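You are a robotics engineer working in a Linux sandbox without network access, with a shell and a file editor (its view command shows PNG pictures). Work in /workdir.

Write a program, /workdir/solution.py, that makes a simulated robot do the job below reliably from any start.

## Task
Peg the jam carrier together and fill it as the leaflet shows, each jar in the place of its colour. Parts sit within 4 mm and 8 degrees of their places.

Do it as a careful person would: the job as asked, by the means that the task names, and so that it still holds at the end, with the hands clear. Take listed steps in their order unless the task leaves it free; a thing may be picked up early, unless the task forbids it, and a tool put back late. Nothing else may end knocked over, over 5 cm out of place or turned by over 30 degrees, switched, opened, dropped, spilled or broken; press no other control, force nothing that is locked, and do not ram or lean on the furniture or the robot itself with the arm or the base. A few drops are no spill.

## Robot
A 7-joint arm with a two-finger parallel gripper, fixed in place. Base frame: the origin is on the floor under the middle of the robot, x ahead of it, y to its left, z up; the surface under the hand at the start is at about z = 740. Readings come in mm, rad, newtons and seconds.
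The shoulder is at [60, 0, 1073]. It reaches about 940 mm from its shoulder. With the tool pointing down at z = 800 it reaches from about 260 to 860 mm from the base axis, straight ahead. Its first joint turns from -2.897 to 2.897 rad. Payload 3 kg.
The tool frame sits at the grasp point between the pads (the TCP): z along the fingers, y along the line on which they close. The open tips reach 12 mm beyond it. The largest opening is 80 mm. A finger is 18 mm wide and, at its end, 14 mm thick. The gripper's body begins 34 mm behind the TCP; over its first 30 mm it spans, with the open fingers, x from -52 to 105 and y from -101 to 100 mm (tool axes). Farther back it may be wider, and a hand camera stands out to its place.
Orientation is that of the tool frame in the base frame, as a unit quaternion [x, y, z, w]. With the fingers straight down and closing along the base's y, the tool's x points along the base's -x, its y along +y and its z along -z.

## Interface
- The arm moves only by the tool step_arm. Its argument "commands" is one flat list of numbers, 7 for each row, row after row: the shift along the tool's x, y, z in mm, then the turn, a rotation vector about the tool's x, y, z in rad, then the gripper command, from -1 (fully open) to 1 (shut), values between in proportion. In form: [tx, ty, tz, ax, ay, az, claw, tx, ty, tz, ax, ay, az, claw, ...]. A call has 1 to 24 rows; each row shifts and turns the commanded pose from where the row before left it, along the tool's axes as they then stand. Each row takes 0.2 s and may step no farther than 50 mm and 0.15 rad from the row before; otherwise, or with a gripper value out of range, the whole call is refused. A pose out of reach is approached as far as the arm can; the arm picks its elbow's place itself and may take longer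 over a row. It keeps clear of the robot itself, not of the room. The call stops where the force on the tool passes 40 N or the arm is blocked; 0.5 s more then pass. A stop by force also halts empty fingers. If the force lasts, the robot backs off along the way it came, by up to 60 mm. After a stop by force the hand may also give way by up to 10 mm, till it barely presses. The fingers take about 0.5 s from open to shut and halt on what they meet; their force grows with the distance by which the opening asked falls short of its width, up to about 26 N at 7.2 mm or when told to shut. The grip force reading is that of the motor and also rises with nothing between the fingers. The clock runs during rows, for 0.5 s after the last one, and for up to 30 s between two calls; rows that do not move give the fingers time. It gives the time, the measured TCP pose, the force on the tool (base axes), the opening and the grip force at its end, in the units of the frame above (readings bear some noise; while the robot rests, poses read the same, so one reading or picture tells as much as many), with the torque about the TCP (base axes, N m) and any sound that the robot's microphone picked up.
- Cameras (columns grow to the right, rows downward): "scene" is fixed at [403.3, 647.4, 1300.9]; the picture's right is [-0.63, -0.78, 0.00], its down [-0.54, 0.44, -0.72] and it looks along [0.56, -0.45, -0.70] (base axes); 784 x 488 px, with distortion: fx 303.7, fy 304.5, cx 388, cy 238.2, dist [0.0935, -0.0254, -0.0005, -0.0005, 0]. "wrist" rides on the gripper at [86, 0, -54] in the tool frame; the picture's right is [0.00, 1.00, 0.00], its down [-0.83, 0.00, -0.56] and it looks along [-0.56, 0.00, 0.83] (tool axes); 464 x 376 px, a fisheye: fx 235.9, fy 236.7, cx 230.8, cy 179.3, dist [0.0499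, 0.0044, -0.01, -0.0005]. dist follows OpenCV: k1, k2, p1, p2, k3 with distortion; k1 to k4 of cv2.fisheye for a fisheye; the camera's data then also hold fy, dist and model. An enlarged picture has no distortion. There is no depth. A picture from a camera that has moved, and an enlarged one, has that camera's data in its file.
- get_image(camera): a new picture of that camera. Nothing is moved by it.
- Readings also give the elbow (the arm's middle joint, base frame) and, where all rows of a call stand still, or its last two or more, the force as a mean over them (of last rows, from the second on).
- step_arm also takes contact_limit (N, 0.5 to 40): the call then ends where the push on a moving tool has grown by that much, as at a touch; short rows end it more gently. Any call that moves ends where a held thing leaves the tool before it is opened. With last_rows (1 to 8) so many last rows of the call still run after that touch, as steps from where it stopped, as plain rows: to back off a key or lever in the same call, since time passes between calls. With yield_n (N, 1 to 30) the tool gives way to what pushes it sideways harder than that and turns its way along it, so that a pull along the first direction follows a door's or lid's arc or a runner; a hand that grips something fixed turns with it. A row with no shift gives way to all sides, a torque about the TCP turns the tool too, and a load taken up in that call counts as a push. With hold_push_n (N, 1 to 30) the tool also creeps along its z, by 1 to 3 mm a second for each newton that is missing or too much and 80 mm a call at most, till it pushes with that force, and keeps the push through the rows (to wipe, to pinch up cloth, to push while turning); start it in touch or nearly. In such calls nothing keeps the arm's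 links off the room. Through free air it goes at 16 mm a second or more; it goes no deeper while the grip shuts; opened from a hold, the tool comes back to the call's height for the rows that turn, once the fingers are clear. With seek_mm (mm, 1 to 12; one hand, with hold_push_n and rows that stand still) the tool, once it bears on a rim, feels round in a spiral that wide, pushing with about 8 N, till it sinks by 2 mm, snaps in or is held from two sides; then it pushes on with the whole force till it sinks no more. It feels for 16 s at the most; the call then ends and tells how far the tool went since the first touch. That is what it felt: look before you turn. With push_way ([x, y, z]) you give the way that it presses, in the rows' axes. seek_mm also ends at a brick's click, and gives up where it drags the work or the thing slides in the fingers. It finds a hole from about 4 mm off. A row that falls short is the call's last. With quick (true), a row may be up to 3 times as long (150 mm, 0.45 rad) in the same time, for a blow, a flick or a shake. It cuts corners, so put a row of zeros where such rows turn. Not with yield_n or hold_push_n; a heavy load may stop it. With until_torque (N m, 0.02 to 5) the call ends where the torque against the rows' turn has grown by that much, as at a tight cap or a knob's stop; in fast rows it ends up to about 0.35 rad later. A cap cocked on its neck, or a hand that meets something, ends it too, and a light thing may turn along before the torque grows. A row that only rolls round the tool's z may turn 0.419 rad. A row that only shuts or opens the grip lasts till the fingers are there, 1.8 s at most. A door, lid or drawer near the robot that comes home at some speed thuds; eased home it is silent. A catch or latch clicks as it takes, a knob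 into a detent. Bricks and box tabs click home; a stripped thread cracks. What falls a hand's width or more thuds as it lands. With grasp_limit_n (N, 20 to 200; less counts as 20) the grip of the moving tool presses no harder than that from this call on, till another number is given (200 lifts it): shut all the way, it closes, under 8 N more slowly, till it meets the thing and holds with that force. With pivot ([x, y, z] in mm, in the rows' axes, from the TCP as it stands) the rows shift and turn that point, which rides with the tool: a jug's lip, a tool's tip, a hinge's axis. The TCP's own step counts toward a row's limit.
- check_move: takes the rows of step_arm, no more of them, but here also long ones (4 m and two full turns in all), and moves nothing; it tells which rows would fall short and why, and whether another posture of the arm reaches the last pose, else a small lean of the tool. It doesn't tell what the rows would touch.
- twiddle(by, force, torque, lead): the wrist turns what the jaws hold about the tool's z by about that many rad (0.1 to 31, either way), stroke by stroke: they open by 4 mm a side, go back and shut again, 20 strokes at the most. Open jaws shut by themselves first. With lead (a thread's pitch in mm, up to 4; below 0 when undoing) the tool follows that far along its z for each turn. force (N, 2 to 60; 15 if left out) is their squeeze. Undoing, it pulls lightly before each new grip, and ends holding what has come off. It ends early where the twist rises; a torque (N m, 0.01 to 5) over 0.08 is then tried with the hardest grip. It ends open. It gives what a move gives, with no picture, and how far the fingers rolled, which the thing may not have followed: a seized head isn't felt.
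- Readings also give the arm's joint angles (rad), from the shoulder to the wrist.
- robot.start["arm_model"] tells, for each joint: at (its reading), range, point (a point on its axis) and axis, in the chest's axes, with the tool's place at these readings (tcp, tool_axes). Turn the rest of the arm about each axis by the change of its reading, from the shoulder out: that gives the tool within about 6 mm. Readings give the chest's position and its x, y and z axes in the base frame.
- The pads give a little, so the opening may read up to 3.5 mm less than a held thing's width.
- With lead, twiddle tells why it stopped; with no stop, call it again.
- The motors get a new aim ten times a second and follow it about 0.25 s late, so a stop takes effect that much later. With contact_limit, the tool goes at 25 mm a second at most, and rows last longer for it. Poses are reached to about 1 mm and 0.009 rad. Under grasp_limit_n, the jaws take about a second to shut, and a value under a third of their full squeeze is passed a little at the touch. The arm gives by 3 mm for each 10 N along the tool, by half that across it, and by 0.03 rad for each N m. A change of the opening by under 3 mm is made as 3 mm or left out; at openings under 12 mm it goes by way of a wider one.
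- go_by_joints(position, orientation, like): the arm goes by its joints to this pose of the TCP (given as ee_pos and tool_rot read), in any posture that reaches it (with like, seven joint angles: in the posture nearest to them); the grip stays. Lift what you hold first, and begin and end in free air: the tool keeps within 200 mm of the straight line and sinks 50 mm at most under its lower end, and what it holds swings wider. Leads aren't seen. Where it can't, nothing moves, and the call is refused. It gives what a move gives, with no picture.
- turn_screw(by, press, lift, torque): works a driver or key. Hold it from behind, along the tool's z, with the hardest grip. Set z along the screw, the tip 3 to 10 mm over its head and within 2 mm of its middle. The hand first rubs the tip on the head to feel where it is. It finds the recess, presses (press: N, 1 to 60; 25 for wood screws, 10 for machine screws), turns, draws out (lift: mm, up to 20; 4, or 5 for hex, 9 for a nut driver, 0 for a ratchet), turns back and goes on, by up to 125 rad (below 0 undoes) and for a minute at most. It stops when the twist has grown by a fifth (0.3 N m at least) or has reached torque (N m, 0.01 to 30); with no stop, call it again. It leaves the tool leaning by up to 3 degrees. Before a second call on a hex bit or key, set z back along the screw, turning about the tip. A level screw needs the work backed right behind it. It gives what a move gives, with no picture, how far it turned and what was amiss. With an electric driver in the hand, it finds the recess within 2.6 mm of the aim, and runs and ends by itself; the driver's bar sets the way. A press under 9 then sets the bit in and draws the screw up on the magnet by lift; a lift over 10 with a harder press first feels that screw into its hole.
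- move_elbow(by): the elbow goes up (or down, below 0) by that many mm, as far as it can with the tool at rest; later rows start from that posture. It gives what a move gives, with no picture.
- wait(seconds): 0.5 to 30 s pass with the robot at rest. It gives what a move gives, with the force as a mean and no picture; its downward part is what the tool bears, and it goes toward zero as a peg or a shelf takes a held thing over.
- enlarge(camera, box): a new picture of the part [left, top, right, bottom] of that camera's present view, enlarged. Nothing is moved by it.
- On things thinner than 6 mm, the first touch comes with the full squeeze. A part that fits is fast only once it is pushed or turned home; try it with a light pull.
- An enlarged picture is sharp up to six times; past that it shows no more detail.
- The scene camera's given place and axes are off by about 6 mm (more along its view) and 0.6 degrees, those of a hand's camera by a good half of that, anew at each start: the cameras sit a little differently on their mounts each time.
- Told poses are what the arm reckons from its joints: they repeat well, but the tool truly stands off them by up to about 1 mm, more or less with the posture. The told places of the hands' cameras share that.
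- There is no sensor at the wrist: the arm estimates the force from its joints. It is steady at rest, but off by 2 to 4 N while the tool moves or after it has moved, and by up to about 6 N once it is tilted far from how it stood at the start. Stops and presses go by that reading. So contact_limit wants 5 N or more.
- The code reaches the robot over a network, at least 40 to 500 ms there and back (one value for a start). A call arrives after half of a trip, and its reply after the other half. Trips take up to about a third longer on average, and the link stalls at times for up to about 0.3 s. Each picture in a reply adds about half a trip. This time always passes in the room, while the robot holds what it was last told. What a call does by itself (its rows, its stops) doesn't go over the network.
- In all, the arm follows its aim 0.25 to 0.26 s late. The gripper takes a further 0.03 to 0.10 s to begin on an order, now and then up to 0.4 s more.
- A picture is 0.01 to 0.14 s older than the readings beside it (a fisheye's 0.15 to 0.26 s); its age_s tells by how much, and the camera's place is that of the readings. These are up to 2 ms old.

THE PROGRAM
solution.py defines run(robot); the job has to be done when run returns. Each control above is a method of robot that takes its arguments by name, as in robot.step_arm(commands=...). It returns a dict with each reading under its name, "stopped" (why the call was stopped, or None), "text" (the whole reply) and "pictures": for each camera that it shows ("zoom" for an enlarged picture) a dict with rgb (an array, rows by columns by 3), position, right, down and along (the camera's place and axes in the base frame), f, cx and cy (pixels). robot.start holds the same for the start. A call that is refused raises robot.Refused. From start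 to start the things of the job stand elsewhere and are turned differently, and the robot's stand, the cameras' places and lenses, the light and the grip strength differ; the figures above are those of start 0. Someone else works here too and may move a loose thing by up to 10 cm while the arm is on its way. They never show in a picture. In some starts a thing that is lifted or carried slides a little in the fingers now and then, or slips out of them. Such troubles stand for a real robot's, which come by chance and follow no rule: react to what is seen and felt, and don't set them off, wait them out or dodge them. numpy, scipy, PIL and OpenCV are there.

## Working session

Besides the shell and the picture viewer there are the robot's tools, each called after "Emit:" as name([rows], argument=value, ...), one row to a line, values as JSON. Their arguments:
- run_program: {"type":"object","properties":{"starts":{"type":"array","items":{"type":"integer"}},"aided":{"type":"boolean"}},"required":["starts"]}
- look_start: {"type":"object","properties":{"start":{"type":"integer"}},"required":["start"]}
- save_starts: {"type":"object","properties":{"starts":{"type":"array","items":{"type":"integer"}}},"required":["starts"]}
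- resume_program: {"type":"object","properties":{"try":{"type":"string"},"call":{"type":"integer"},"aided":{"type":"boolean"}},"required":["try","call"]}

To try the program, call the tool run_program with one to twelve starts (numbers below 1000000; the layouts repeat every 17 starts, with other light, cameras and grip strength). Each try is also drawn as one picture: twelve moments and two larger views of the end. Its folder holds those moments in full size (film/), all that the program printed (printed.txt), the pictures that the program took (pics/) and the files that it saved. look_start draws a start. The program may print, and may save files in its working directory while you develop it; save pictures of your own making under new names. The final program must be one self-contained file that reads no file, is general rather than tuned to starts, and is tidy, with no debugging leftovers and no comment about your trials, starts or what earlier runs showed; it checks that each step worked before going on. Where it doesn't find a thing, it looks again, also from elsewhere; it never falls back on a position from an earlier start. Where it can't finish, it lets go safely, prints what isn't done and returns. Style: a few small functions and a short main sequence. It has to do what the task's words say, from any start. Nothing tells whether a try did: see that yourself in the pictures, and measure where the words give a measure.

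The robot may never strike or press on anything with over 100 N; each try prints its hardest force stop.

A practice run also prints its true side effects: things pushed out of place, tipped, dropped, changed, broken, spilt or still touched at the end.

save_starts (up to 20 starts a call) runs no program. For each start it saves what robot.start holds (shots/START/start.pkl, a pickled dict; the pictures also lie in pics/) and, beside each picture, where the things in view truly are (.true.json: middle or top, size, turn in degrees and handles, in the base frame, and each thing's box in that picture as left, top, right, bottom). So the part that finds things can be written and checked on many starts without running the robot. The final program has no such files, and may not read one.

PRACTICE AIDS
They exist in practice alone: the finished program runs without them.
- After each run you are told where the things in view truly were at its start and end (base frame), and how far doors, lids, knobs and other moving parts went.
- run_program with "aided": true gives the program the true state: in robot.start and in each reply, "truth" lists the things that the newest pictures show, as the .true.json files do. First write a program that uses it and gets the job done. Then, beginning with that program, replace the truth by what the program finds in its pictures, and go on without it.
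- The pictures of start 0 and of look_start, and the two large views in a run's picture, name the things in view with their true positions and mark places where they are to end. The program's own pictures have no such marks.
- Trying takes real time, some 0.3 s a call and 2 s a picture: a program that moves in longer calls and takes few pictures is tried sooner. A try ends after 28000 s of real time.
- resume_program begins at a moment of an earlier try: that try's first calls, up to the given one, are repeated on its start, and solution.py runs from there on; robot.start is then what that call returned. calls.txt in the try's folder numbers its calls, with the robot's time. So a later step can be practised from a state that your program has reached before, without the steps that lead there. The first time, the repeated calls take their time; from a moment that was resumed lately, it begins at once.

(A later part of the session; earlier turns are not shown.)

Emit:
run_program(starts=[6,0,3,15,16,7])

```text
start 6: the program ran to its end; ended at 534 s after 366 calls; force stops 0; side effects: jc peg2 is still touched; picture: runs/017_start6/film.png
truly, at the start (base frame, mm): carrier trough middle [541.0, 354.0, 770.0], turned -43.0 degrees; end board middle [165.0, 613.0, 826.0], turned -44.0 degrees; short divider middle [226.0, 553.0, 763.0], turned -44.0 degrees; end board middle [195.0, 584.0, 826.0], turned -44.0 degrees; short divider middle [255.0, 525.0, 763.0], turned -44.0 degrees; long divider middle [283.0, 497.0, 763.0], turned 46.0 degrees; handle bar middle [465.0, 242.0, 746.0], turned -47.0 degrees; peg middle [398.0, 494.0, 766.0], turned 118.0 degrees; peg middle [288.0, 721.0, 766.0], turned 146.0 degrees; peg middle [405.0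, 536.0, 766.0], turned -117.0 degrees; peg middle [142.0, 724.0, 766.0], turned 158.0 degrees; peg middle [480.0, 585.0, 766.0], turned 176.0 degrees; peg middle [464.0, 750.0, 766.0], turned -152.0 degrees; strawberry jam jar middle [691.0, 135.0, 773.0], turned -158.0 degrees; strawberry jam jar middle [857.0, 265.0, 773.0], turned -43.0 degrees; peach jam jar middle [601.0, 70.0, 773.0], turned -49.0 degrees
truly, at the end (base frame, mm): carrier trough middle [526.0, 368.0, 770.0], turned -45.0 degrees; end board middle [450.0, 445.0, 821.0], turned -45.0 degrees; short divider middle [226.0, 553.0, 763.0], turned -44.0 degrees; end board middle [603.0, 292.0, 821.0], turned 134.0 degrees; short divider middle [255.0, 525.0, 763.0], turned -44.0 degrees; long divider middle [283.0, 497.0, 763.0], turned 46.0 degrees; handle bar middle [465.0, 242.0, 746.0], turned -47.0 degrees; peg middle [398.0, 494.0, 766.0], turned 118.0 degrees; peg middle [288.0, 721.0, 766.0], turned 146.0 degrees; peg middle [580.0, 250.0, 772.0], turned 135.0 degrees; peg middle [142.0, 724.0, 766.0], turned 158.0 degrees; peg middle [480.0, 585.0, 766.0], turned 176.0 degrees; peg middle [464.0, 750.0, 766.0], turned -152.0 degrees; strawberry jam jar middle [857.0, 265.0, 773.0], turned -43.0 degrees; peach jam jar middle [601.0, 70.0, 773.0], turned -49.0 degrees; peach jam jar middle [685.0, 455.0, 773.0], turned -17.0 degrees
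hand [-2.0 -0.7 1.4 0.2 0.0 -0.3] 0.98 car [-2.1 0.2 -0.3] 0.69 at [17.4 0.4 87.5 -0.1 -0.1 0.5] F [-1.6 1.8 -0.5] #56
   hand [-2.1 -0.6 2.0 -0.1 -1.0 -0.2] 0.73 car [-1.6 -0.4 0.1] 0.70 at [4.1 0.8 24.0 0.2 -1.1 -0.2] F [0.5 0.4 -0.4] #57
   hand [-4.0 -0.7 1.9 -0.2 -6.3 -0.2] 0.84 car [-0.0 -0.1 0.0] 0.76 at [7.4 0.4 24.1 0.4 -5.3 -0.2] F [1.1 0.1 0.3] #58
   hand [-1.7 -0.5 2.1 -0.4 2.1 -0.1] 0.71 car [-4.6 0.4 -0.7] 0.78 at [-2.2 1.1 27.1 0.2 8.4 0.3] F [1.2 1.7 -1.0] #59
the peg did not go in; trying again
 PUT at [331.1 422.5]
   hand [-1.9 -0.2 2.8 -0.0 0.7 0.1] 0.94 #60
  look peg  [-2.0 0.1 -0.0 -0.0 0.0 -1.1] 0.83 #61
PICK peg  grip 4 cost 3.0 at [331.4 420.6] call 337
  hover 0.77 #62
  width 14.9
   hand [-2.6 -0.5 1.2 0.4 2.3 -0.2] 0.89 car [0.3 -0.1 0.1] 0.86 at [13.6 -0.9 88.0 -0.5 2.4 0.3] F [-0.5 1.8 0.5] #63
   hand [-3.8 -0.4 1.8 0.3 -0.1 -0.1] 0.76 car [-0.3 -0.1 -0.1] 0.79 at [4.9 0.3 23.8 -0.1 -2.4 0.0] F [1.1 1.2 -0.6] #64
   hand [-4.0 -0.6 2.1 0.6 -0.1 -0.1] 0.67 car [-0.1 -0.1 -0.0] 0.81 at [1.3 0.1 24.6 -0.4 -0.2 -0.3] F [0.9 1.7 -0.9] #65
   hand [-3.4 -0.4 1.9 0.5 0.3 0.0] 0.51 car [-0.4 0.1 0.0] 0.83 at [0.4 -0.4 13.7 0.1 0.4 -0.4] F [0.2 1.5 0.8] #66
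  hand 0.28 #67
  carrier 0.28 #68
the peg does not sit in the fingers as it should; trying again
Traceback (most recent call last):
  File "solution.py", line 1446, in run
    try: _RUN(Counting(robot))
         ~~~~^^^^^^^^^^^^^^^^^
  File "solution.py", line 1348, in run
    persist(cell, install, *step)
    ~~~~~~~^^^^^^^^^^^^^^^^^^^^^^
  File "solution.py", line 1384, in g
    r=f(*a,**k)
  File "solution.py", line 1335, in persist
    return step(cell, *arguments)
  File "solution.py", line 1297, in install
    insert(cell, seat)
    ~~~~~~^^^^^^^^^^^^
  File "solution.py", line 1384, in g
    r=f(*a,**k)
  File "solution.py", line 1273, in insert
    if advance(cell, target, 10) > 3:
       ~~~~~~~^^^^^^^^^^^^^^^^^^
  File "solution.py", line 1259, in advance
    watch(cell)
    ~~~~~^^^^^^
  File "solution.py", line 1410, in watch
    try: v=_W(cell,*a)
           ~~^^^^^^^^^
  File "solution.py", line 1155, in watch
    watch_hand(cell, view)
    ~~~~~~~~~~^^^^^^^^^^^^
  File "solution.py", line 1402, in _wh2
    try: _WH(cell,v)
         ~~~^^^^^^^^
  File "solution.py", line 1147, in watch_hand
    raise Trouble(f"the {part.kind.name} does not sit in the fingers as it should")
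<run_path>.Trouble: the peg does not sit in the fingers as it should
END real 658 calls 366

start 0: the program ran to its end; ended at 420 s after 258 calls; force stops 0; side effects: none; picture: runs/017_start0/film.png
truly, at the start (base frame, mm): carrier trough middle [583.0, 99.0, 770.0], turned -91.0 degrees; end board middle [522.0, 511.0, 826.0], turned -93.0 degrees; short divider middle [517.0, 426.0, 763.0], turned -93.0 degrees; end board middle [519.0, 469.0, 826.0], turned -93.0 degrees; short divider middle [515.0, 386.0, 763.0], turned -93.0 degrees; long divider middle [512.0, 346.0, 763.0], turned -3.0 degrees; handle bar middle [468.0, -191.0, 746.0], turned -91.0 degrees; peg middle [455.0, 286.0, 766.0], turned 53.0 degrees; peg middle [568.0, 594.0, 766.0], turned 44.0 degrees; peg middle [516.0, 276.0, 766.0], turned -154.0 degrees; peg middle [814.0, 412.0, 766.0], turned 160.0 degrees; peg middle [673.0, 276.0, 766.0], turned 144.0 degrees; peg middle [707.0, 306.0, 766.0], turned 98.0 degrees; strawberry jam jar middle [413.0, 83.0, 773.0], turned -170.0 degrees; strawberry jam jar middle [737.0, -209.0, 773.0], turned -100.0 degrees; peach jam jar middle [574.0, -199.0, 773.0], turned -63.0 degrees
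truly, at the end (base frame, mm): carrier trough middle [584.0, 45.0, 770.0], turned -89.0 degrees; end board middle [582.0, 160.0, 821.0], turned -89.0 degrees; short divider middle [517.0, 426.0, 763.0], turned -93.0 degrees; end board middle [587.0, -68.0, 821.0], turned 91.0 degrees; short divider middle [515.0, 386.0, 763.0], turned -93.0 degrees; long divider middle [512.0, 346.0, 763.0], turned -3.0 degrees; handle bar middle [468.0, -191.0, 746.0], turned -91.0 degrees; peg middle [455.0, 286.0, 766.0], turned 53.0 degrees; peg middle [568.0, 594.0, 766.0], turned 44.0 degrees; peg middle [555.0, -348.0, 747.0], turned 103.0 degrees; peg middle [814.0, 412.0, 766.0], turned 160.0 degrees; peg middle [673.0, 276.0, 766.0], turned 144.0 degrees; peg middle [707.0, 306.0, 766.0], turned 98.0 degrees; strawberry jam jar middle [413.0, 83.0, 773.0], turned -170.0 degrees; strawberry jam jar middle [737.0, -209.0, 773.0], turned -100.0 degrees; peach jam jar middle [574.0, -199.0, 773.0], turned -63.0 degrees
.2 -0.2] 0.80 at [1.5 0.5 13.4 -0.1 0.6 0.4] F [-2.2 -0.7 1.2] #27
  stop: stopped in row 3: the force on the tool changed by as much as was asked; the commanded pos [-3.1 0.6 0.7] call 211
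   hand [-1.5 -0.0 0.2 -0.2 6.3 -0.1] 0.88 car [0.2 -0.2 -0.0] 0.80 at [2.0 -0.3 4.7 -0.1 -0.2 0.1] F [-3.4 1.3 0.4] #28
the peg did not go in; trying again
 PUT at [548.2 -320.8]
   hand [1.6 0.2 -0.8 -0.1 20.7 -0.1] 0.98 #29
  look peg  [4.8 0.2 -0.0 0.0 0.0 -2.0] 0.85 #30
PICK peg  grip 2 cost 2.3 at [547.0 -316.1] call 231
  hover 0.88 #31
  width 15.1
   hand [-0.7 0.2 0.6 -0.3 -0.1 -0.0] 0.92 car [-8.3 -2.1 2.9] 0.48 at [20.3 -4.9 89.5 0.3 -0.2 -2.8] F [-1.9 1.5 0.9] #32
  stop: stopped in row 14: the force on the tool changed by as much as was asked; the commanded po [-1.1 -0.6 -1.0] call 248
   hand [-1.3 0.4 0.7 -0.3 0.5 0.0] 0.92 car [0.0 0.1 -0.0] 0.57 at [4.4 1.0 38.3 0.1 0.3 0.2] F [-2.0 0.3 0.6] #33
the peg did not go in; trying again
 PUT at [548.2 -320.8]
   hand [-2.6 -0.1 1.4 0.2 0.8 -0.1] 0.94 #34
  stop: stopped in row 2: the held thing left the tool; the commanded pose is now the measured one [-2.7 1.0 0.2] call 258
Traceback (most recent call last):
  File "solution.py", line 1335, in persist
    return step(cell, *arguments)
  File "solution.py", line 1297, in install
    insert(cell, seat)
    ~~~~~~^^^^^^^^^^^^
  File "solution.py", line 1384, in g
    r=f(*a,**k)
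  File "solution.py", line 1275, in insert
    raise Trouble(f"the {cell.held.kind.name} did not go in")
<run_path>.Trouble: the peg did not go in

During handling of the above exception, another exception occurred:

Traceback (most recent call last):
  File "solution.py", line 1446, in run
    try: _RUN(Counting(robot))
         ~~~~^^^^^^^^^^^^^^^^^
  File "solution.py", line 1348, in run
    persist(cell, install, *step)
    ~~~~~~~^^^^^^^^^^^^^^^^^^^^^^
  File "solution.py", line 1384, in g
    r=f(*a,**k)
  File "solution.py", line 1340, in persist
    recover(cell)
    ~~~~~~~^^^^^^
  File "solution.py", line 1328, in recover
    return put_down(cell, put.place)
  File "solution.py", line 1384, in g
    r=f(*a,**k)
  File "solution.py", line 1211, in put_down
    arm.go(shift(z=25) @ place @ cell.grip)
    ~~~~~~^^^^^^^^^^^^^^^^^^^^^^^^^^^^^^^^^
  File "solution.py", line 627, in go
    raise Trouble(f"the arm stopped: {stopped}")
<run_path>.Trouble: the arm stopped: stopped in row 2: the held thing left the tool; the commanded pose is now the measured one
END real 554 calls 258

start 3: the program ran to its end; ended at 29 s after 19 calls; force stops 0; side effects: none; picture: runs/017_start3/film.png
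truly, at the start (base frame, mm): carrier trough middle [306.0, 590.0, 770.0], turned -102.0 degrees; end board middle [-60.0, 482.0, 826.0], turned 1.0 degrees; short divider middle [26.0, 484.0, 763.0], turned 1.0 degrees; end board middle [-18.0, 483.0, 826.0], turned 1.0 degrees; short divider middle [66.0, 485.0, 763.0], turned 1.0 degrees; long divider middle [106.0, 485.0, 763.0], turned 91.0 degrees; handle bar middle [375.0, 382.0, 746.0], turned 172.0 degrees; peg middle [-38.0, 655.0, 766.0], turned 26.0 degrees; peg middle [25.0, 775.0, 766.0], turned -1.0 degrees; peg middle [163.0, 524.0, 766.0], turned 101.0 degrees; peg middle [-95.0, 672.0, 766.0], turned 22.0 degrees; peg middle [130.0, 749.0, 766.0], turned -152.0 degrees; peg middle [167.0, 615.0, 766.0], turned 43.0 degrees; strawberry jam jar middle [669.0, 608.0, 773.0], turned 52.0 degrees; strawberry jam jar middle [456.0, 481.0, 773.0], turned -178.0 degrees; peach jam jar middle [624.0, 515.0, 773.0], turned -77.0 degrees
truly, at the end (base frame, mm): carrier trough middle [306.0, 590.0, 770.0], turned -102.0 degrees; end board middle [-60.0, 482.0, 826.0], turned 1.0 degrees; short divider middle [26.0, 484.0, 763.0], turned 1.0 degrees; end board middle [-18.0, 483.0, 826.0], turned 1.0 degrees; short divider middle [66.0, 485.0, 763.0], turned 1.0 degrees; long divider middle [106.0, 485.0, 763.0], turned 91.0 degrees; handle bar middle [375.0, 382.0, 746.0], turned 172.0 degrees; peg middle [-38.0, 655.0, 766.0], turned 26.0 degrees; peg middle [25.0, 775.0, 766.0], turned -1.0 degrees; peg middle [163.0, 524.0, 766.0], turned 101.0 degrees; peg middle [-95.0, 672.0, 766.0], turned 22.0 degrees; peg middle [130.0, 749.0, 766.0], turned -152.0 degrees; peg middle [167.0, 615.0, 766.0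], turned 43.0 degrees; strawberry jam jar middle [669.0, 608.0, 773.0], turned 52.0 degrees; strawberry jam jar middle [456.0, 481.0, 773.0], turned -178.0 degrees; peach jam jar middle [624.0, 515.0, 773.0], turned -77.0 degrees
Traceback (most recent call last):
  File "solution.py", line 635, in swing
    self.reading = self.robot.go_by_joints(
                   ~~~~~~~~~~~~~~~~~~~~~~~^
  File "solution.py", line 1440, in g
    NC[0]+=1; r=f(**k)
                ~^^^^^
Refused: it found no way there; nothing moved

During handling of the above exception, another exception occurred:

Traceback (most recent call last):
  File "solution.py", line 1446, in run
    try: _RUN(Counting(robot))
         ~~~~^^^^^^^^^^^^^^^^^
  File "solution.py", line 1345, in run
    survey(cell)
    ~~~~~~^^^^^^
  File "solution.py", line 1384, in g
    r=f(*a,**k)
  File "solution.py", line 1082, in survey
    while not find_fixtures(cell, chart_of(views := views + sweep(cell))):
                                                            ~~~~~^^^^^^
  File "solution.py", line 1023, in sweep
    cell.travel(camera @ inv(arm.camera))
    ~~~~~~~~~~~^^^^^^^^^^^^^^^^^^^^^^^^^^
  File "solution.py", line 748, in travel
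    arm.swing(end, last)
    ~~~~~~~~~^^^^^^^^^^^
  File "solution.py", line 638, in swing
    raise Trouble(f"a pose was refused: {refusal}")
<run_path>.Trouble: a pose was refused: it found no way there; nothing moved
END real 40 calls 19

start 15: the program ran to its end; ended at 102 s after 63 calls; force stops 0; side effects: none; picture: runs/017_start15/film.png
truly, at the start (base frame, mm): carrier trough middle [452.0, 305.0, 770.0], turned -48.0 degrees; end board middle [98.0, 552.0, 826.0], turned -38.0 degrees; short divider middle [166.0, 500.0, 763.0], turned -38.0 degrees; end board middle [131.0, 527.0, 826.0], turned -38.0 degrees; short divider middle [197.0, 475.0, 763.0], turned -38.0 degrees; long divider middle [229.0, 451.0, 763.0], turned 52.0 degrees; handle bar middle [480.0, 52.0, 746.0], turned -63.0 degrees; peg middle [517.0, 497.0, 766.0], turned -152.0 degrees; peg middle [223.0, 666.0, 766.0], turned 19.0 degrees; peg middle [239.0, 718.0, 766.0], turned 156.0 degrees; peg middle [467.0, 506.0, 766.0], turned -64.0 degrees; peg middle [558.0, 452.0, 766.0], turned 170.0 degrees; peg middle [579.0, 357.0, 766.0], turned -60.0 degrees; strawberry jam jar middle [640.0, -90.0, 773.0], turned -111.0 degrees; strawberry jam jar middle [890.0, 195.0, 773.0], turned -47.0 degrees; peach jam jar middle [743.0, 40.0, 773.0], turned 121.0 degrees
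truly, at the end (base frame, mm): carrier trough middle [452.0, 305.0, 770.0], turned -48.0 degrees; end board middle [98.0, 552.0, 826.0], turned -38.0 degrees; short divider middle [166.0, 500.0, 763.0], turned -38.0 degrees; end board middle [131.0, 527.0, 826.0], turned -38.0 degrees; short divider middle [197.0, 475.0, 763.0], turned -38.0 degrees; long divider middle [229.0, 451.0, 763.0], turned 52.0 degrees; handle bar middle [480.0, 52.0, 746.0], turned -63.0 degrees; peg middle [517.0, 497.0, 766.0], turned -152.0 degrees; peg middle [223.0, 666.0, 766.0], turned 19.0 degrees; peg middle [239.0, 718.0, 766.0], turned 156.0 degrees; peg middle [467.0, 506.0, 766.0], turned -64.0 degrees; peg middle [558.0, 452.0, 766.0], turned 170.0 degrees; peg middle [579.0, 357.0, 766.0], turned -60.0 degrees; strawberry jam jar middle [640.0, -90.0, 773.0], turned -111.0 degrees; strawberry jam jar middle [890.0, 195.0, 773.0], turned -47.0 degrees; peach jam jar middle [743.0, 40.0, 773.0], turned 121.0 degrees
Traceback (most recent call last):
  File "solution.py", line 1446, in run
    try: _RUN(Counting(robot))
         ~~~~^^^^^^^^^^^^^^^^^
  File "solution.py", line 1345, in run
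    survey(cell)
    ~~~~~~^^^^^^
  File "solution.py", line 1384, in g
    r=f(*a,**k)
  File "solution.py", line 1084, in survey
    raise Trouble("I cannot find the trough, the rack and the leaflet")
<run_path>.Trouble: I cannot find the trough, the rack and the leaflet
END real 135 calls 63

start 16: the program ran to its end; ended at 93 s after 65 calls; force stops 0; side effects: none; picture: runs/017_start16/film.png
truly, at the start (base frame, mm): carrier trough middle [552.0, 198.0, 770.0], turned -45.0 degrees; end board middle [247.0, 390.0, 826.0], turned -46.0 degrees; short divider middle [307.0, 328.0, 763.0], turned -46.0 degrees; end board middle [276.0, 360.0, 826.0], turned -46.0 degrees; short divider middle [335.0, 299.0, 763.0], turned -46.0 degrees; long divider middle [362.0, 270.0, 763.0], turned 44.0 degrees; handle bar middle [555.0, -8.0, 746.0], turned -57.0 degrees; peg middle [473.0, 611.0, 766.0], turned -98.0 degrees; peg middle [529.0, 643.0, 766.0], turned -29.0 degrees; peg middle [639.0, 358.0, 766.0], turned 105.0 degrees; peg middle [291.0, 558.0, 766.0], turned 168.0 degrees; peg middle [694.0, 300.0, 766.0], turned -109.0 degrees; peg middle [672.0, 238.0, 766.0], turned -170.0 degrees; strawberry jam jar middle [754.0, 185.0, 773.0], turned 113.0 degrees; strawberry jam jar middle [894.0, 67.0, 773.0], turned -70.0 degrees; peach jam jar middle [760.0, 49.0, 773.0], turned 131.0 degrees
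truly, at the end (base frame, mm): carrier trough middle [552.0, 198.0, 770.0], turned -45.0 degrees; end board middle [247.0, 390.0, 826.0], turned -46.0 degrees; short divider middle [307.0, 328.0, 763.0], turned -46.0 degrees; end board middle [276.0, 360.0, 826.0], turned -46.0 degrees; short divider middle [335.0, 299.0, 763.0], turned -46.0 degrees; long divider middle [362.0, 270.0, 763.0], turned 44.0 degrees; handle bar middle [555.0, -8.0, 746.0], turned -57.0 degrees; peg middle [473.0, 611.0, 766.0], turned -98.0 degrees; peg middle [529.0, 643.0, 766.0], turned -29.0 degrees; peg middle [639.0, 358.0, 766.0], turned 105.0 degrees; peg middle [291.0, 558.0, 766.0], turned 168.0 degrees; peg middle [694.0, 300.0, 766.0], turned -109.0 degrees; peg middle [672.0, 238.0, 766.0], turned -170.0 degrees; strawberry jam jar middle [754.0, 185.0, 773.0], turned 113.0 degrees; strawberry jam jar middle [894.0, 67.0, 773.0], turned -70.0 degrees; peach jam jar middle [760.0, 49.0, 773.0], turned 131.0 degrees
Traceback (most recent call last):
  File "solution.py", line 1446, in run
    try: _RUN(Counting(robot))
         ~~~~^^^^^^^^^^^^^^^^^
  File "solution.py", line 1345, in run
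    survey(cell)
    ~~~~~~^^^^^^
  File "solution.py", line 1384, in g
    r=f(*a,**k)
  File "solution.py", line 1084, in survey
    raise Trouble("I cannot find the trough, the rack and the leaflet")
<run_path>.Trouble: I cannot find the trough, the rack and the leaflet
END real 139 calls 65

start 7: the program ran to its end; ended at 549 s after 376 calls; force stops 0; side effects: none; picture: runs/017_start7/film.png
truly, at the start (base frame, mm): carrier trough middle [443.0, 377.0, 770.0], turned -44.0 degrees; end board middle [130.0, 624.0, 826.0], turned -47.0 degrees; short divider middle [189.0, 561.0, 763.0], turned -47.0 degrees; end board middle [159.0, 593.0, 826.0], turned -47.0 degrees; short divider middle [217.0, 532.0, 763.0], turned -47.0 degrees; long divider middle [244.0, 503.0, 763.0], turned 43.0 degrees; handle bar middle [536.0, 449.0, 746.0], turned -45.0 degrees; peg middle [245.0, 751.0, 766.0], turned 25.0 degrees; peg middle [100.0, 681.0, 766.0], turned -112.0 degrees; peg middle [442.0, 607.0, 766.0], turned -65.0 degrees; peg middle [534.0, 573.0, 766.0], turned -88.0 degrees; peg middle [550.0, 499.0, 766.0], turned -148.0 degrees; peg middle [383.0, 830.0, 766.0], turned -145.0 degrees; strawberry jam jar middle [766.0, 326.0, 773.0], turned 169.0 degrees; strawberry jam jar middle [674.0, -44.0, 773.0], turned -119.0 degrees; peach jam jar middle [724.0, 101.0, 773.0], turned 56.0 degrees
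truly, at the end (base frame, mm): carrier trough middle [432.0, 388.0, 770.0], turned -46.0 degrees; end board middle [357.0, 466.0, 821.0], turned -46.0 degrees; short divider middle [189.0, 561.0, 763.0], turned -47.0 degrees; end board middle [507.0, 311.0, 821.0], turned 134.0 degrees; short divider middle [217.0, 532.0, 763.0], turned -47.0 degrees; long divider middle [244.0, 503.0, 763.0], turned 43.0 degrees; handle bar middle [536.0, 449.0, 746.0], turned -45.0 degrees; peg middle [245.0, 751.0, 766.0], turned 25.0 degrees; peg middle [100.0, 681.0, 766.0], turned -112.0 degrees; peg middle [442.0, 607.0, 766.0], turned -65.0 degrees; peg middle [484.0, 124.0, 747.0], turned 17.0 degrees; peg middle [539.0, 233.0, 747.0], turned -169.0 degrees; peg middle [383.0, 830.0, 766.0], turned -145.0 degrees; strawberry jam jar middle [766.0, 326.0, 773.0], turned 169.0 degrees; strawberry jam jar middle [674.0, -44.0, 773.0], turned -119.0 degrees; peach jam jar middle [807.0, 78.0, 773.0], turned 41.0 degrees
.0 0.0 -0.0 0.5] 0.53 #54
REFIND peg
  found [512.6 131.0 740.0 -0.0 -0.0 11.8]
  look peg  [0.9 0.2 -0.0 -0.0 0.0 4.8] 0.55 #55
REFIND peg
  found [513.0 131.0 740.0 -0.0 -0.0 10.7]
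  look peg  [-0.0 0.2 -0.0 -0.0 0.0 5.9] 0.53 #56
I cannot make out the peg; trying again
  look peg  [1.5 0.7 -0.0 -0.0 -0.0 16.7] 0.55 #57
PICK peg  grip 3 cost 1.9 at [534.1 573.1] call 314
  hover 0.85 #58
  width 15.0
   hand [0.3 0.6 -0.2 -0.1 0.5 0.0] 0.79 car [3.5 -0.9 0.5] 0.81 at [10.3 -1.2 90.1 -0.1 -0.3 -0.4] F [-2.1 -1.1 0.7] #59
   hand [1.1 0.9 -0.8 0.1 6.8 -0.1] 0.76 car [-0.6 0.2 -0.1] 0.83 at [8.4 0.2 25.9 0.2 -6.3 0.1] F [-1.0 -0.5 0.0] #60
   hand [-2.0 0.7 1.3 0.1 7.1 -0.1] 0.85 car [-2.9 0.1 -0.3] 0.85 at [1.1 0.2 24.7 -0.2 -0.4 0.4] F [-1.7 -0.7 1.8] #61
   hand [0.8 0.7 -0.4 0.1 7.5 -0.1] 0.87 car [-0.3 0.4 -0.0] 0.81 at [3.7 -0.0 12.7 -0.0 -0.2 -0.0] F [-0.7 0.5 0.2] #62
   hand [1.4 0.7 -0.7 -0.0 7.5 -0.0] 0.86 car [-3.2 0.7 -0.2] 0.78 at [4.3 0.2 13.0 0.1 -0.0 0.2] F [-0.1 -0.4 0.1] #63
   hand [1.3 0.8 -0.8 -0.1 7.8 0.0] 0.83 car [-4.5 0.1 -0.5] 0.77 at [4.6 0.0 12.9 -0.0 -0.2 0.6] F [-1.0 0.2 0.2] #64
the peg did not go in; trying again
 PUT at [513.3 131.9]
   hand [0.4 0.1 -0.5 0.9 1.6 -0.5] 0.77 #65
  look peg  [0.3 -5.5 0.0 -0.0 -0.0 133.6] 0.18 #66
REFIND peg
  found [510.1 130.8 747.5 118.7 16.8 -118.7]
  look peg  [0.0 0.2 -1.0 0.4 0.0 0.0] 0.77 #67
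  look peg  [0.0 0.1 0.1 0.0 0.0 0.0] 0.77 #68
I find no way to shift the peg; trying again
Traceback (most recent call last):
  File "solution.py", line 1446, in run
    try: _RUN(Counting(robot))
         ~~~~^^^^^^^^^^^^^^^^^
  File "solution.py", line 1348, in run
    persist(cell, install, *step)
    ~~~~~~~^^^^^^^^^^^^^^^^^^^^^^
  File "solution.py", line 1384, in g
    r=f(*a,**k)
  File "solution.py", line 1335, in persist
    return step(cell, *arguments)
  File "solution.py", line 1296, in install
    seat = inv(start) @ fetch(cell, part, [entering(kind, start @ seat) for seat in seats])
                        ~~~~~^^^^^^^^^^^^^^^^^^^^^^^^^^^^^^^^^^^^^^^^^^^^^^^^^^^^^^^^^^^^^^
  File "solution.py", line 1244, in fetch
    set_aside(cell, thing, onward=puts)
    ~~~~~~~~~^^^^^^^^^^^^^^^^^^^^^^^^^^
  File "solution.py", line 1225, in set_aside
    plan = plan_aside(cell, thing, movable(cell, waiting), onward)
  File "solution.py", line 925, in plan_aside
    raise Trouble(f"I find no way to shift the {kind.name}")
<run_path>.Trouble: I find no way to shift the peg
END real 675 calls 376
```

```bash
cd /workdir; ls dev; wc -l dev/p*.py dev/hooks.py
```

```text
base.py
build.sh
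clean.py
core.py
data.py
dbg.py
e1.py
e2.py
e3.py
e4.py
e5.py
f1.pkl
f1.py
f2.py
hooks.py
old
p1_geom.py
p2_view.py
p3_arm.py
p4_cell.py
p5_find.py
p6_plan.py
p7_look.py
p8_main.py
shapefit.py
surv0.pkl
surv1.pkl
surv10.pkl
surv11.pkl
surv12.pkl
surv13.pkl
surv14.pkl
surv15.pkl
surv16.pkl
surv2.pkl
surv3.pkl
surv4.pkl
surv5.pkl
surv6.pkl
surv7.pkl
surv8.pkl
surv9.pkl
t1.py
t10.py
t11.py
t12.py
t13.py
t14.py
t15.py
t16.py
t2.py
t3.py
t4.py
t5.py
t6.py
t7.py
t8.py
t9.py
util.py
  307 dev/p1_geom.py
  206 dev/p2_view.py
  150 dev/p3_arm.py
  107 dev/p4_cell.py
   76 dev/p5_find.py
  108 dev/p6_plan.py
  206 dev/p7_look.py
  188 dev/p8_main.py
   75 dev/hooks.py
 1423 total
```

```bash
cd /workdir/dev; cat p1_geom.py
```

```text
"""Pegs the jam carrier together and fills it, in the order of the leaflet.

Parts are found and measured by fitting their edges in pictures of the wrist camera.
Lengths are in mm, angles in rad; a pose is a 4 x 4 matrix in the base frame.
"""
from collections import namedtuple
from contextlib import suppress
from itertools import product
from types import SimpleNamespace

import cv2
import numpy as np
from scipy.ndimage import gaussian_filter1d
from scipy.spatial import ConvexHull, KDTree
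from scipy.spatial.transform import Rotation

TABLE = 740.0
X, Y, Z = np.eye(3)
rad = np.radians
inv = np.linalg.inv
norm = np.linalg.norm


# ---------------------------------------------------------------- poses

def pose(place=(0, 0, 0), axes=np.eye(3)):
    matrix = np.eye(4)
    matrix[:3, :3], matrix[:3, 3] = axes, place
    return matrix


def shift(x=0.0, y=0.0, z=0.0):
    return pose((x, y, z))


def turn(vector):
    return pose(axes=Rotation.from_rotvec(vector).as_matrix())


DOWN = pose(axes=np.diag([-1.0, 1.0, -1.0]))
QUARTER = turn(Z * np.pi / 2)


def on_table(x, y, yaw=0.0):
    return shift(x, y, TABLE) @ turn(Z * yaw)


def spins(count):
    return [turn(Z * 2 * np.pi * k / count) for k in range(count)]


def apply(matrix, points):
    return np.asarray(points, float) @ matrix[:3, :3].T + matrix[:3, 3]


def unit(vectors):
    return vectors / (norm(vectors, axis=-1, keepdims=True) + 1e-12)


def rotvec(matrix):
    return Rotation.from_matrix(matrix[:3, :3]).as_rotvec()


def wrap(angle):
    return (angle + np.pi) % (2 * np.pi) - np.pi


def bearing(vector):
    return np.arctan2(vector[1], vector[0])


def heading(angle):
    return np.array([np.cos(angle), np.sin(angle), 0.0])


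def blend(a, b, share):
    """The pose that lies that share of the way from a to b."""
    axes = (a @ turn(rotvec(inv(a) @ b) * share))[:3, :3]
    return pose(a[:3, 3] + (b - a)[:3, 3] * share, axes)


# ---------------------------------------------------------------- shapes

def loft(axis, start, first, end, second):
    """A convex piece between two rectangles (low, high, low, high) that lie across an axis."""
    return np.array([np.insert([rect[i], rect[j]], axis, level)
                     for level, rect in ((start, np.float64(first)), (end, np.float64(second)))
                     for i, j in ((0, 2), (1, 2), (1, 3), (0, 3))])


def box(x0, x1, y0, y1, z0, z1):
    return loft(2, z0, (x0, x1, y0, y1), z1, (x0, x1, y0, y1))


def mirrored(pieces, axis):
    return pieces + [piece * (1 - 2 * np.eye(3)[axis]) for piece in pieces]


def tongue(start, y, half, z):
    """A chamfered tenon with a peg hole, as on the trough and at the ends of the handle."""
    low, high, top = y - half, y + half, z + 12
    return [box(start, 114.5, low, high, z, top), box(130.5, 142.5, low, high, z, top),
            box(114.5, 130.5, low, y - 4.5, z, top), box(114.5, 130.5, y + 4.5, high, z, top),
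            loft(0, 142.5, (low, high, z, top), 146, (low + 2, high - 2, z + 1.8, top - 1.8))]


class Shape:
    """A union of convex pieces, with points along its edges and over its faces."""
    EDGES = ((0, 1), (1, 2), (2, 3), (3, 0), (4, 5), (5, 6), (6, 7), (7, 4),
             (0, 4), (1, 5), (2, 6), (3, 7))
    FACES = np.array([(0, 1, 2, 3), (4, 5, 6, 7), (0, 1, 5, 4), (1, 2, 6, 5), (2, 3, 7, 6), (3, 0, 4, 7)])

    def __init__(self, pieces, step=3.0, mesh=5.0, samples=None):
        self.pieces = np.array(pieces)
        self.corners = self.pieces.reshape(-1, 3)
        self.bounds = np.array([self.corners.min(0), self.corners.max(0)])
        self.middle = self.bounds.mean(0)
        self.radius = norm(self.corners - self.middle, axis=1).max()
        faces = self.pieces[:, self.FACES]
        normals = unit(np.cross(faces[:, :, 2] - faces[:, :, 0], faces[:, :, 3] - faces[:, :, 1]))
        outward = faces.mean(2) - self.pieces.mean(1)[:, None]
        self.normals = normals * np.sign((normals * outward).sum(-1))[..., None]
        self.offsets = (self.normals * faces.mean(2)).sum(-1)
        self.points, self.tangents, self.skin = samples or (*self.edge_points(step), self.face_points(mesh))

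    def edge_points(self, step):
        points, tangents = [], []
        for piece, (i, j) in product(self.pieces, self.EDGES):
            length = norm(piece[j] - piece[i])
            count = int(min(length, 20 + length / 3) / step + 0.4)
            points += [piece[i] + (piece[j] - piece[i]) * (k + 0.5) / count for k in range(count)]
            tangents += [unit(piece[j] - piece[i])] * count
        points, tangents = np.array(points), np.array(tangents)
        across = unit(np.cross(tangents, (0.31, 0.57, 0.76)))
        angles = (np.arange(24)[:, None, None] + 0.37) * np.pi / 12
        ring = points + 0.2 * (across * np.cos(angles) + np.cross(tangents, across) * np.sin(angles))
        solid = (self.depth(ring) < 0).sum(0)
        real = (solid != 12) & (solid < 23)
        return points[real], tangents[real]

    def face_points(self, mesh):
        points = []
        for a, b, c, d in self.pieces[:, self.FACES].reshape(-1, 4, 3):
            u = np.linspace(0, 1, int(norm(b - a) / mesh) + 2)[:, None, None]
            v = np.linspace(0, 1, int(norm(d - a) / mesh) + 2)[None, :, None]
            points += list(((a + (b - a) * u) * (1 - v) + (d + (c - d) * u) * v).reshape(-1, 3))
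        points = np.array(points)[self.depth(np.array(points)) > -1]
        return points[np.unique(np.round(points / (0.6 * mesh)), axis=0, return_index=True)[1]]

    def heights(self, points):
        flat = points @ self.normals.reshape(-1, 3).T
        return flat.reshape(points.shape[:-1] + self.offsets.shape) - self.offsets

    def depth(self, points):
        """How far, at least, points lie outside the shape; below zero inside."""
        return self.heights(points).max(-1).min(-1)

    def hides(self, points, eye):
        """Whether the shape lies between each point and the eye."""
        near = self.heights(points) + 0.05
        slope = self.heights(eye) + 0.05 - near
        cut = -near / np.where(abs(slope) < 1e-9, 1e-9, slope)
        enter = np.where(slope <= -1e-9, cut, 0).max(-1)
        leave = np.where(slope > -1e-9, cut, 1).min(-1)
        return (np.maximum(enter, 0) < np.minimum(leave, 1)).any(-1)


def joined(members):
    """One shape made of several (shape, pose) pairs."""
    pieces, *samples = map(np.concatenate, zip(*[
        (apply(place, shape.pieces), apply(place, shape.points), shape.tangents @ place[:3, :3].T,
         apply(place, shape.skin)) for shape, place in members]))
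    return Shape(pieces, samples=samples)


def trough_shape():
    quarter = tongue(102, 45, 13, 12) + [box(38.6, 102, 67, 71, 24, 60)]
    side = mirrored(quarter, 0) + [box(-102, 102, 71, 77, 0, 60), box(-31.4, 31.4, 67, 71, 24, 60)]
    return Shape(mirrored(side, 1) + [box(-102, 102, -71, 71, 12, 24)])


def board_shape():
    strips = [(-77, 77, 0, 11.4), (-31.4, 31.4, 11.4, 24.6), (58.6, 77, 11.4, 24.6), (-77, -58.6, 11.4, 24.6),
              (-77, 77, 24.6, 60), (-21, 21, 100, 131.4), (11.6, 21, 131.4, 144.6),
              (-21, -11.6, 131.4, 144.6), (-21, 21, 144.6, 162)]
    return Shape([box(-6, 6, *strip) for strip in strips] + [loft(2, 60, (-6, 6, -40, 40), 100, (-6, 6, -21, 21))])


def jar_shape():
    slabs = [apply(turn(Z * k * np.pi / 4), box(-25.4, 25.4, -10.5, 10.5, 0, 65.8)) for k in range(4)]
    shape = Shape(slabs)
    rim = np.array([heading(angle) for angle in np.arange(96) * np.pi / 48])
    shape.points, shape.tangents = rim * 25 + 66 * Z, np.cross(Z, rim)
    return shape


TROUGH = trough_shape()
BOARD = board_shape()
JAR = jar_shape()
HANDLE = Shape(mirrored(tongue(0, 0, 11, 0), 0), 2.0)
SHORT = Shape(mirrored([box(-3, 3, 3.5, 70.4, 18, 36)], 1) + [box(-3, 3, -70.4, 70.4, 0, 18)], 2.0)
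LONG = Shape(mirrored([box(-3, 3, 38.5, 101, 0, 18)], 1)
             + [box(-3, 3, -31.5, 31.5, 0, 18), box(-3, 3, -101, 101, 18, 36)], 2.0)
PEG = Shape([box(-7.3, 7.3, -7.3, 7.3, 22, 52.8), box(-7.5, 7.5, -4, 4, 6, 22),
             loft(2, 0, (-5, 5, -2.2, 2.2), 6, (-7.5, 7.5, -4, 4))], 1.5, 4.0)
RACK = Shape([box(-104, 104, -110, 110, 0, 16)], 3.0, 10.0)
BLOCK = Shape([box(-62, 62, -44, 44, 0, 26)], 3.0, 8.0)
LEAFLET = Shape([loft(2, 0, (-210, 210, 0, 192), 266, (-210, 210, 152, 155))], 4.0, 14.0)
PALM = Shape([box(-21, 21, -101, 101, -105, -34)], 20.0, 20.0)
HAND = Shape([*PALM.pieces, box(-32, 32, -32, 32, -110, -84),
              box(-52, -20, -18, 18, -85, -43), box(73, 112, -16, 16, -86, -46),
              loft(0, 30, (-7, 7, -106, -90), 85, (-7, 7, -84, -68)),
              box(-46, 46, -46, 90, -135, -105), box(-56, 56, -56, 56, -290, -135)], 20.0, 20.0)
FINGER = Shape([box(-9, 9, 0, 14, -10, 11), loft(2, -10, (-10, 10, 3, 16), -22, (-10.5, 10.5, 12, 27)),
                box(-10.5, 10.5, 12, 27, -34, -22)], 3.0, 20.0)


def hand_parts(tool, opening):
    """The shapes and poses of the gripper's body and fingers."""
    return [(HAND, tool)] + [(FINGER, tool @ turn(Z * side) @ shift(y=opening / 2)) for side in (0, np.pi)]


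# ---------------------------------------------------------------- parts and the leaflet's steps

def pinch(x, z, lean=0, flip=0):
    """A grip that closes along y, the hand leaning toward +x; unflipped, its camera is toward -x."""
    return shift(x, 0, z) @ turn(Y * rad(lean)) @ DOWN @ turn(Z * np.pi * flip)


def edge_pinch(half, z, lean, flip=0):
    """A leaning pinch whose fingers end just short of the far face of a part so thick."""
    return pinch(9 * np.cos(rad(lean)) + 11 * np.sin(rad(lean)) - half + 1.3, z, lean, flip)


def tipped(shape, axis):
    """How a shape lies on the table after a quarter turn about one of its level axes."""
    over = turn(axis * np.pi / 2)
    corners = apply(over, shape.corners)
    return shift(*-apply(over, shape.middle)[:2], -corners[:, 2].min()) @ over


Grip = namedtuple("Grip", "pose width cost")
GAPE = 13.0


class Kind:
    """What a sort of thing looks like and how it is handled.

    Turns leave it looking the same; rests are its ways to lie on the table;
    the route is the poses, relative to its seat, through which it goes in.
    """

    def __init__(self, name, shape, turns=2, tips=(), grips=(), route=()):
        self.name, self.shape, self.grips, self.route = name, shape, grips, [*route, pose()]
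        self.turns, self.rests = spins(turns), [pose()] + [tipped(shape, axis) for axis in tips]


FLIPS = (0, 1)
TROUGHS = Kind("trough", TROUGH, turns=1,
               grips=[Grip(shift(y=y) @ pinch(0, 40, 0, flip), 10, 0) for y, flip in product((-72, 72), FLIPS)])
BOARDS = Kind("end board", BOARD, tips=[Y], grips=[Grip(pinch(0, 151), 42, 0), Grip(edge_pinch(6, 148, 45), 42, 4)],
              route=[shift(48, 0, 176), shift(48, 0, 0.4), shift(30, 0, 0.4)])
PEGS = Kind("peg", PEG, tips=[X, Y],
            grips=[Grip(spin @ edge_pinch(7.3, 44, lean, flip), 14.6, lean / 40 + 0.4 * (1 - flip))
                   for spin, lean, flip in product(spins(4)[:2], (0, 20, 30, 45, 60), FLIPS)]
            + [Grip(spin @ pinch(0, 42, lean), 20, 3) for spin, lean in product(spins(8)[1:4:2], (20, 35, 50))],
            route=[shift(14, 0, 90), shift(1.5, 0, 25), shift(z=13)])
SHORTS = Kind("short divider", SHORT, grips=[Grip(QUARTER @ pinch(53, 29, 0, flip), 6, flip / 2) for flip in FLIPS],
              route=[shift(z=150), shift(z=39), shift(z=27)])
LONGS = Kind("long divider", LONG, grips=[Grip(QUARTER @ pinch(22, 29), 6, 0)],
             route=[shift(z=150) @ turn(Z * 0.5), shift(z=41) @ turn(Z * 0.4), shift(z=40), shift(z=14)])
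JARS = Kind("jar", JAR, turns=24, tips=[Y],
            grips=[Grip(pinch(0, 57, lean), 54, abs(lean) / 15) for lean in (0, 15, -15, 30, -30, 45)],
            route=[shift(z=150), shift(z=40)])
HANDLES = Kind("handle", HANDLE,
               grips=[Grip(pinch(x, 13.5 + min(lean, 30) / 11, lean, flip), 22, lean / 30) for x in (133, 70, 0)
                      for lean, flip in ((0, 0), (0, 1), (15, 0), (30, 0), (45, 0))],
               route=[shift(272, 0, 45), shift(264), shift(246), shift(48), shift(30)])
RACKS, BLOCKS, LEAFLETS = Kind("rack", RACK), Kind("peg block", BLOCK), Kind("leaflet", LEAFLET)
LOOSE = (PEGS, JARS, HANDLES)
RACKED = [(kind, shift(x, 0, 5)) for kind, x in
          ((BOARDS, -83.5), (BOARDS, -41.5), (SHORTS, 2), (SHORTS, 42), (LONGS, 82))]

# Each step is a kind of part, its colour, and the ways in which it may sit in the trough's frame.
ENDS = spins(2)
STEPS = ([(BOARDS, "", [end @ shift(108)]) for end in ENDS]
         + [(PEGS, "", [end @ shift(122.5, y, 2)]) for end in ENDS for y in (-45, 45)]
         + [(SHORTS, "", [shift(x, 0, 24) @ end for end in ENDS]) for x in (-35, 35)]
         + [(LONGS, "", [shift(z=24) @ QUARTER @ end for end in ENDS])]
         + [(JARS, colour, [shift(x, y, 24) @ spin for spin in JARS.turns])
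            for colour, x in (("red", -70), ("purple", 70), ("orange", 0)) for y in (35, -35)]
         + [(HANDLES, "", [end @ shift(z=132.3) for end in ENDS])]
         + [(PEGS, "", [end @ shift(122.5, 0, 122)]) for end in ENDS])
FINISHED = joined([(TROUGH, pose())] + [(kind.shape, seats[0]) for kind, _, seats in STEPS])
FOOTING = Shape([box(-164, 164, -79, 79, 0, 60)], 50.0, 50.0)
ELBOW_ROOM = Shape([*FOOTING.pieces, box(-220, 220, -64, 64, 30, 90), box(-265, 265, -64, 64, 46, 90),
                    box(-180, 180, -148, 148, 64, 200)], 50.0, 10.0)


class Thing:
    def __init__(self, kind, place, shape=None):
        self.kind, self.pose, self.shape = kind, place, shape or kind.shape
        self.colour, self.lost = "", False

    @property
    def middle(self):
        return apply(self.pose, self.shape.middle)
```

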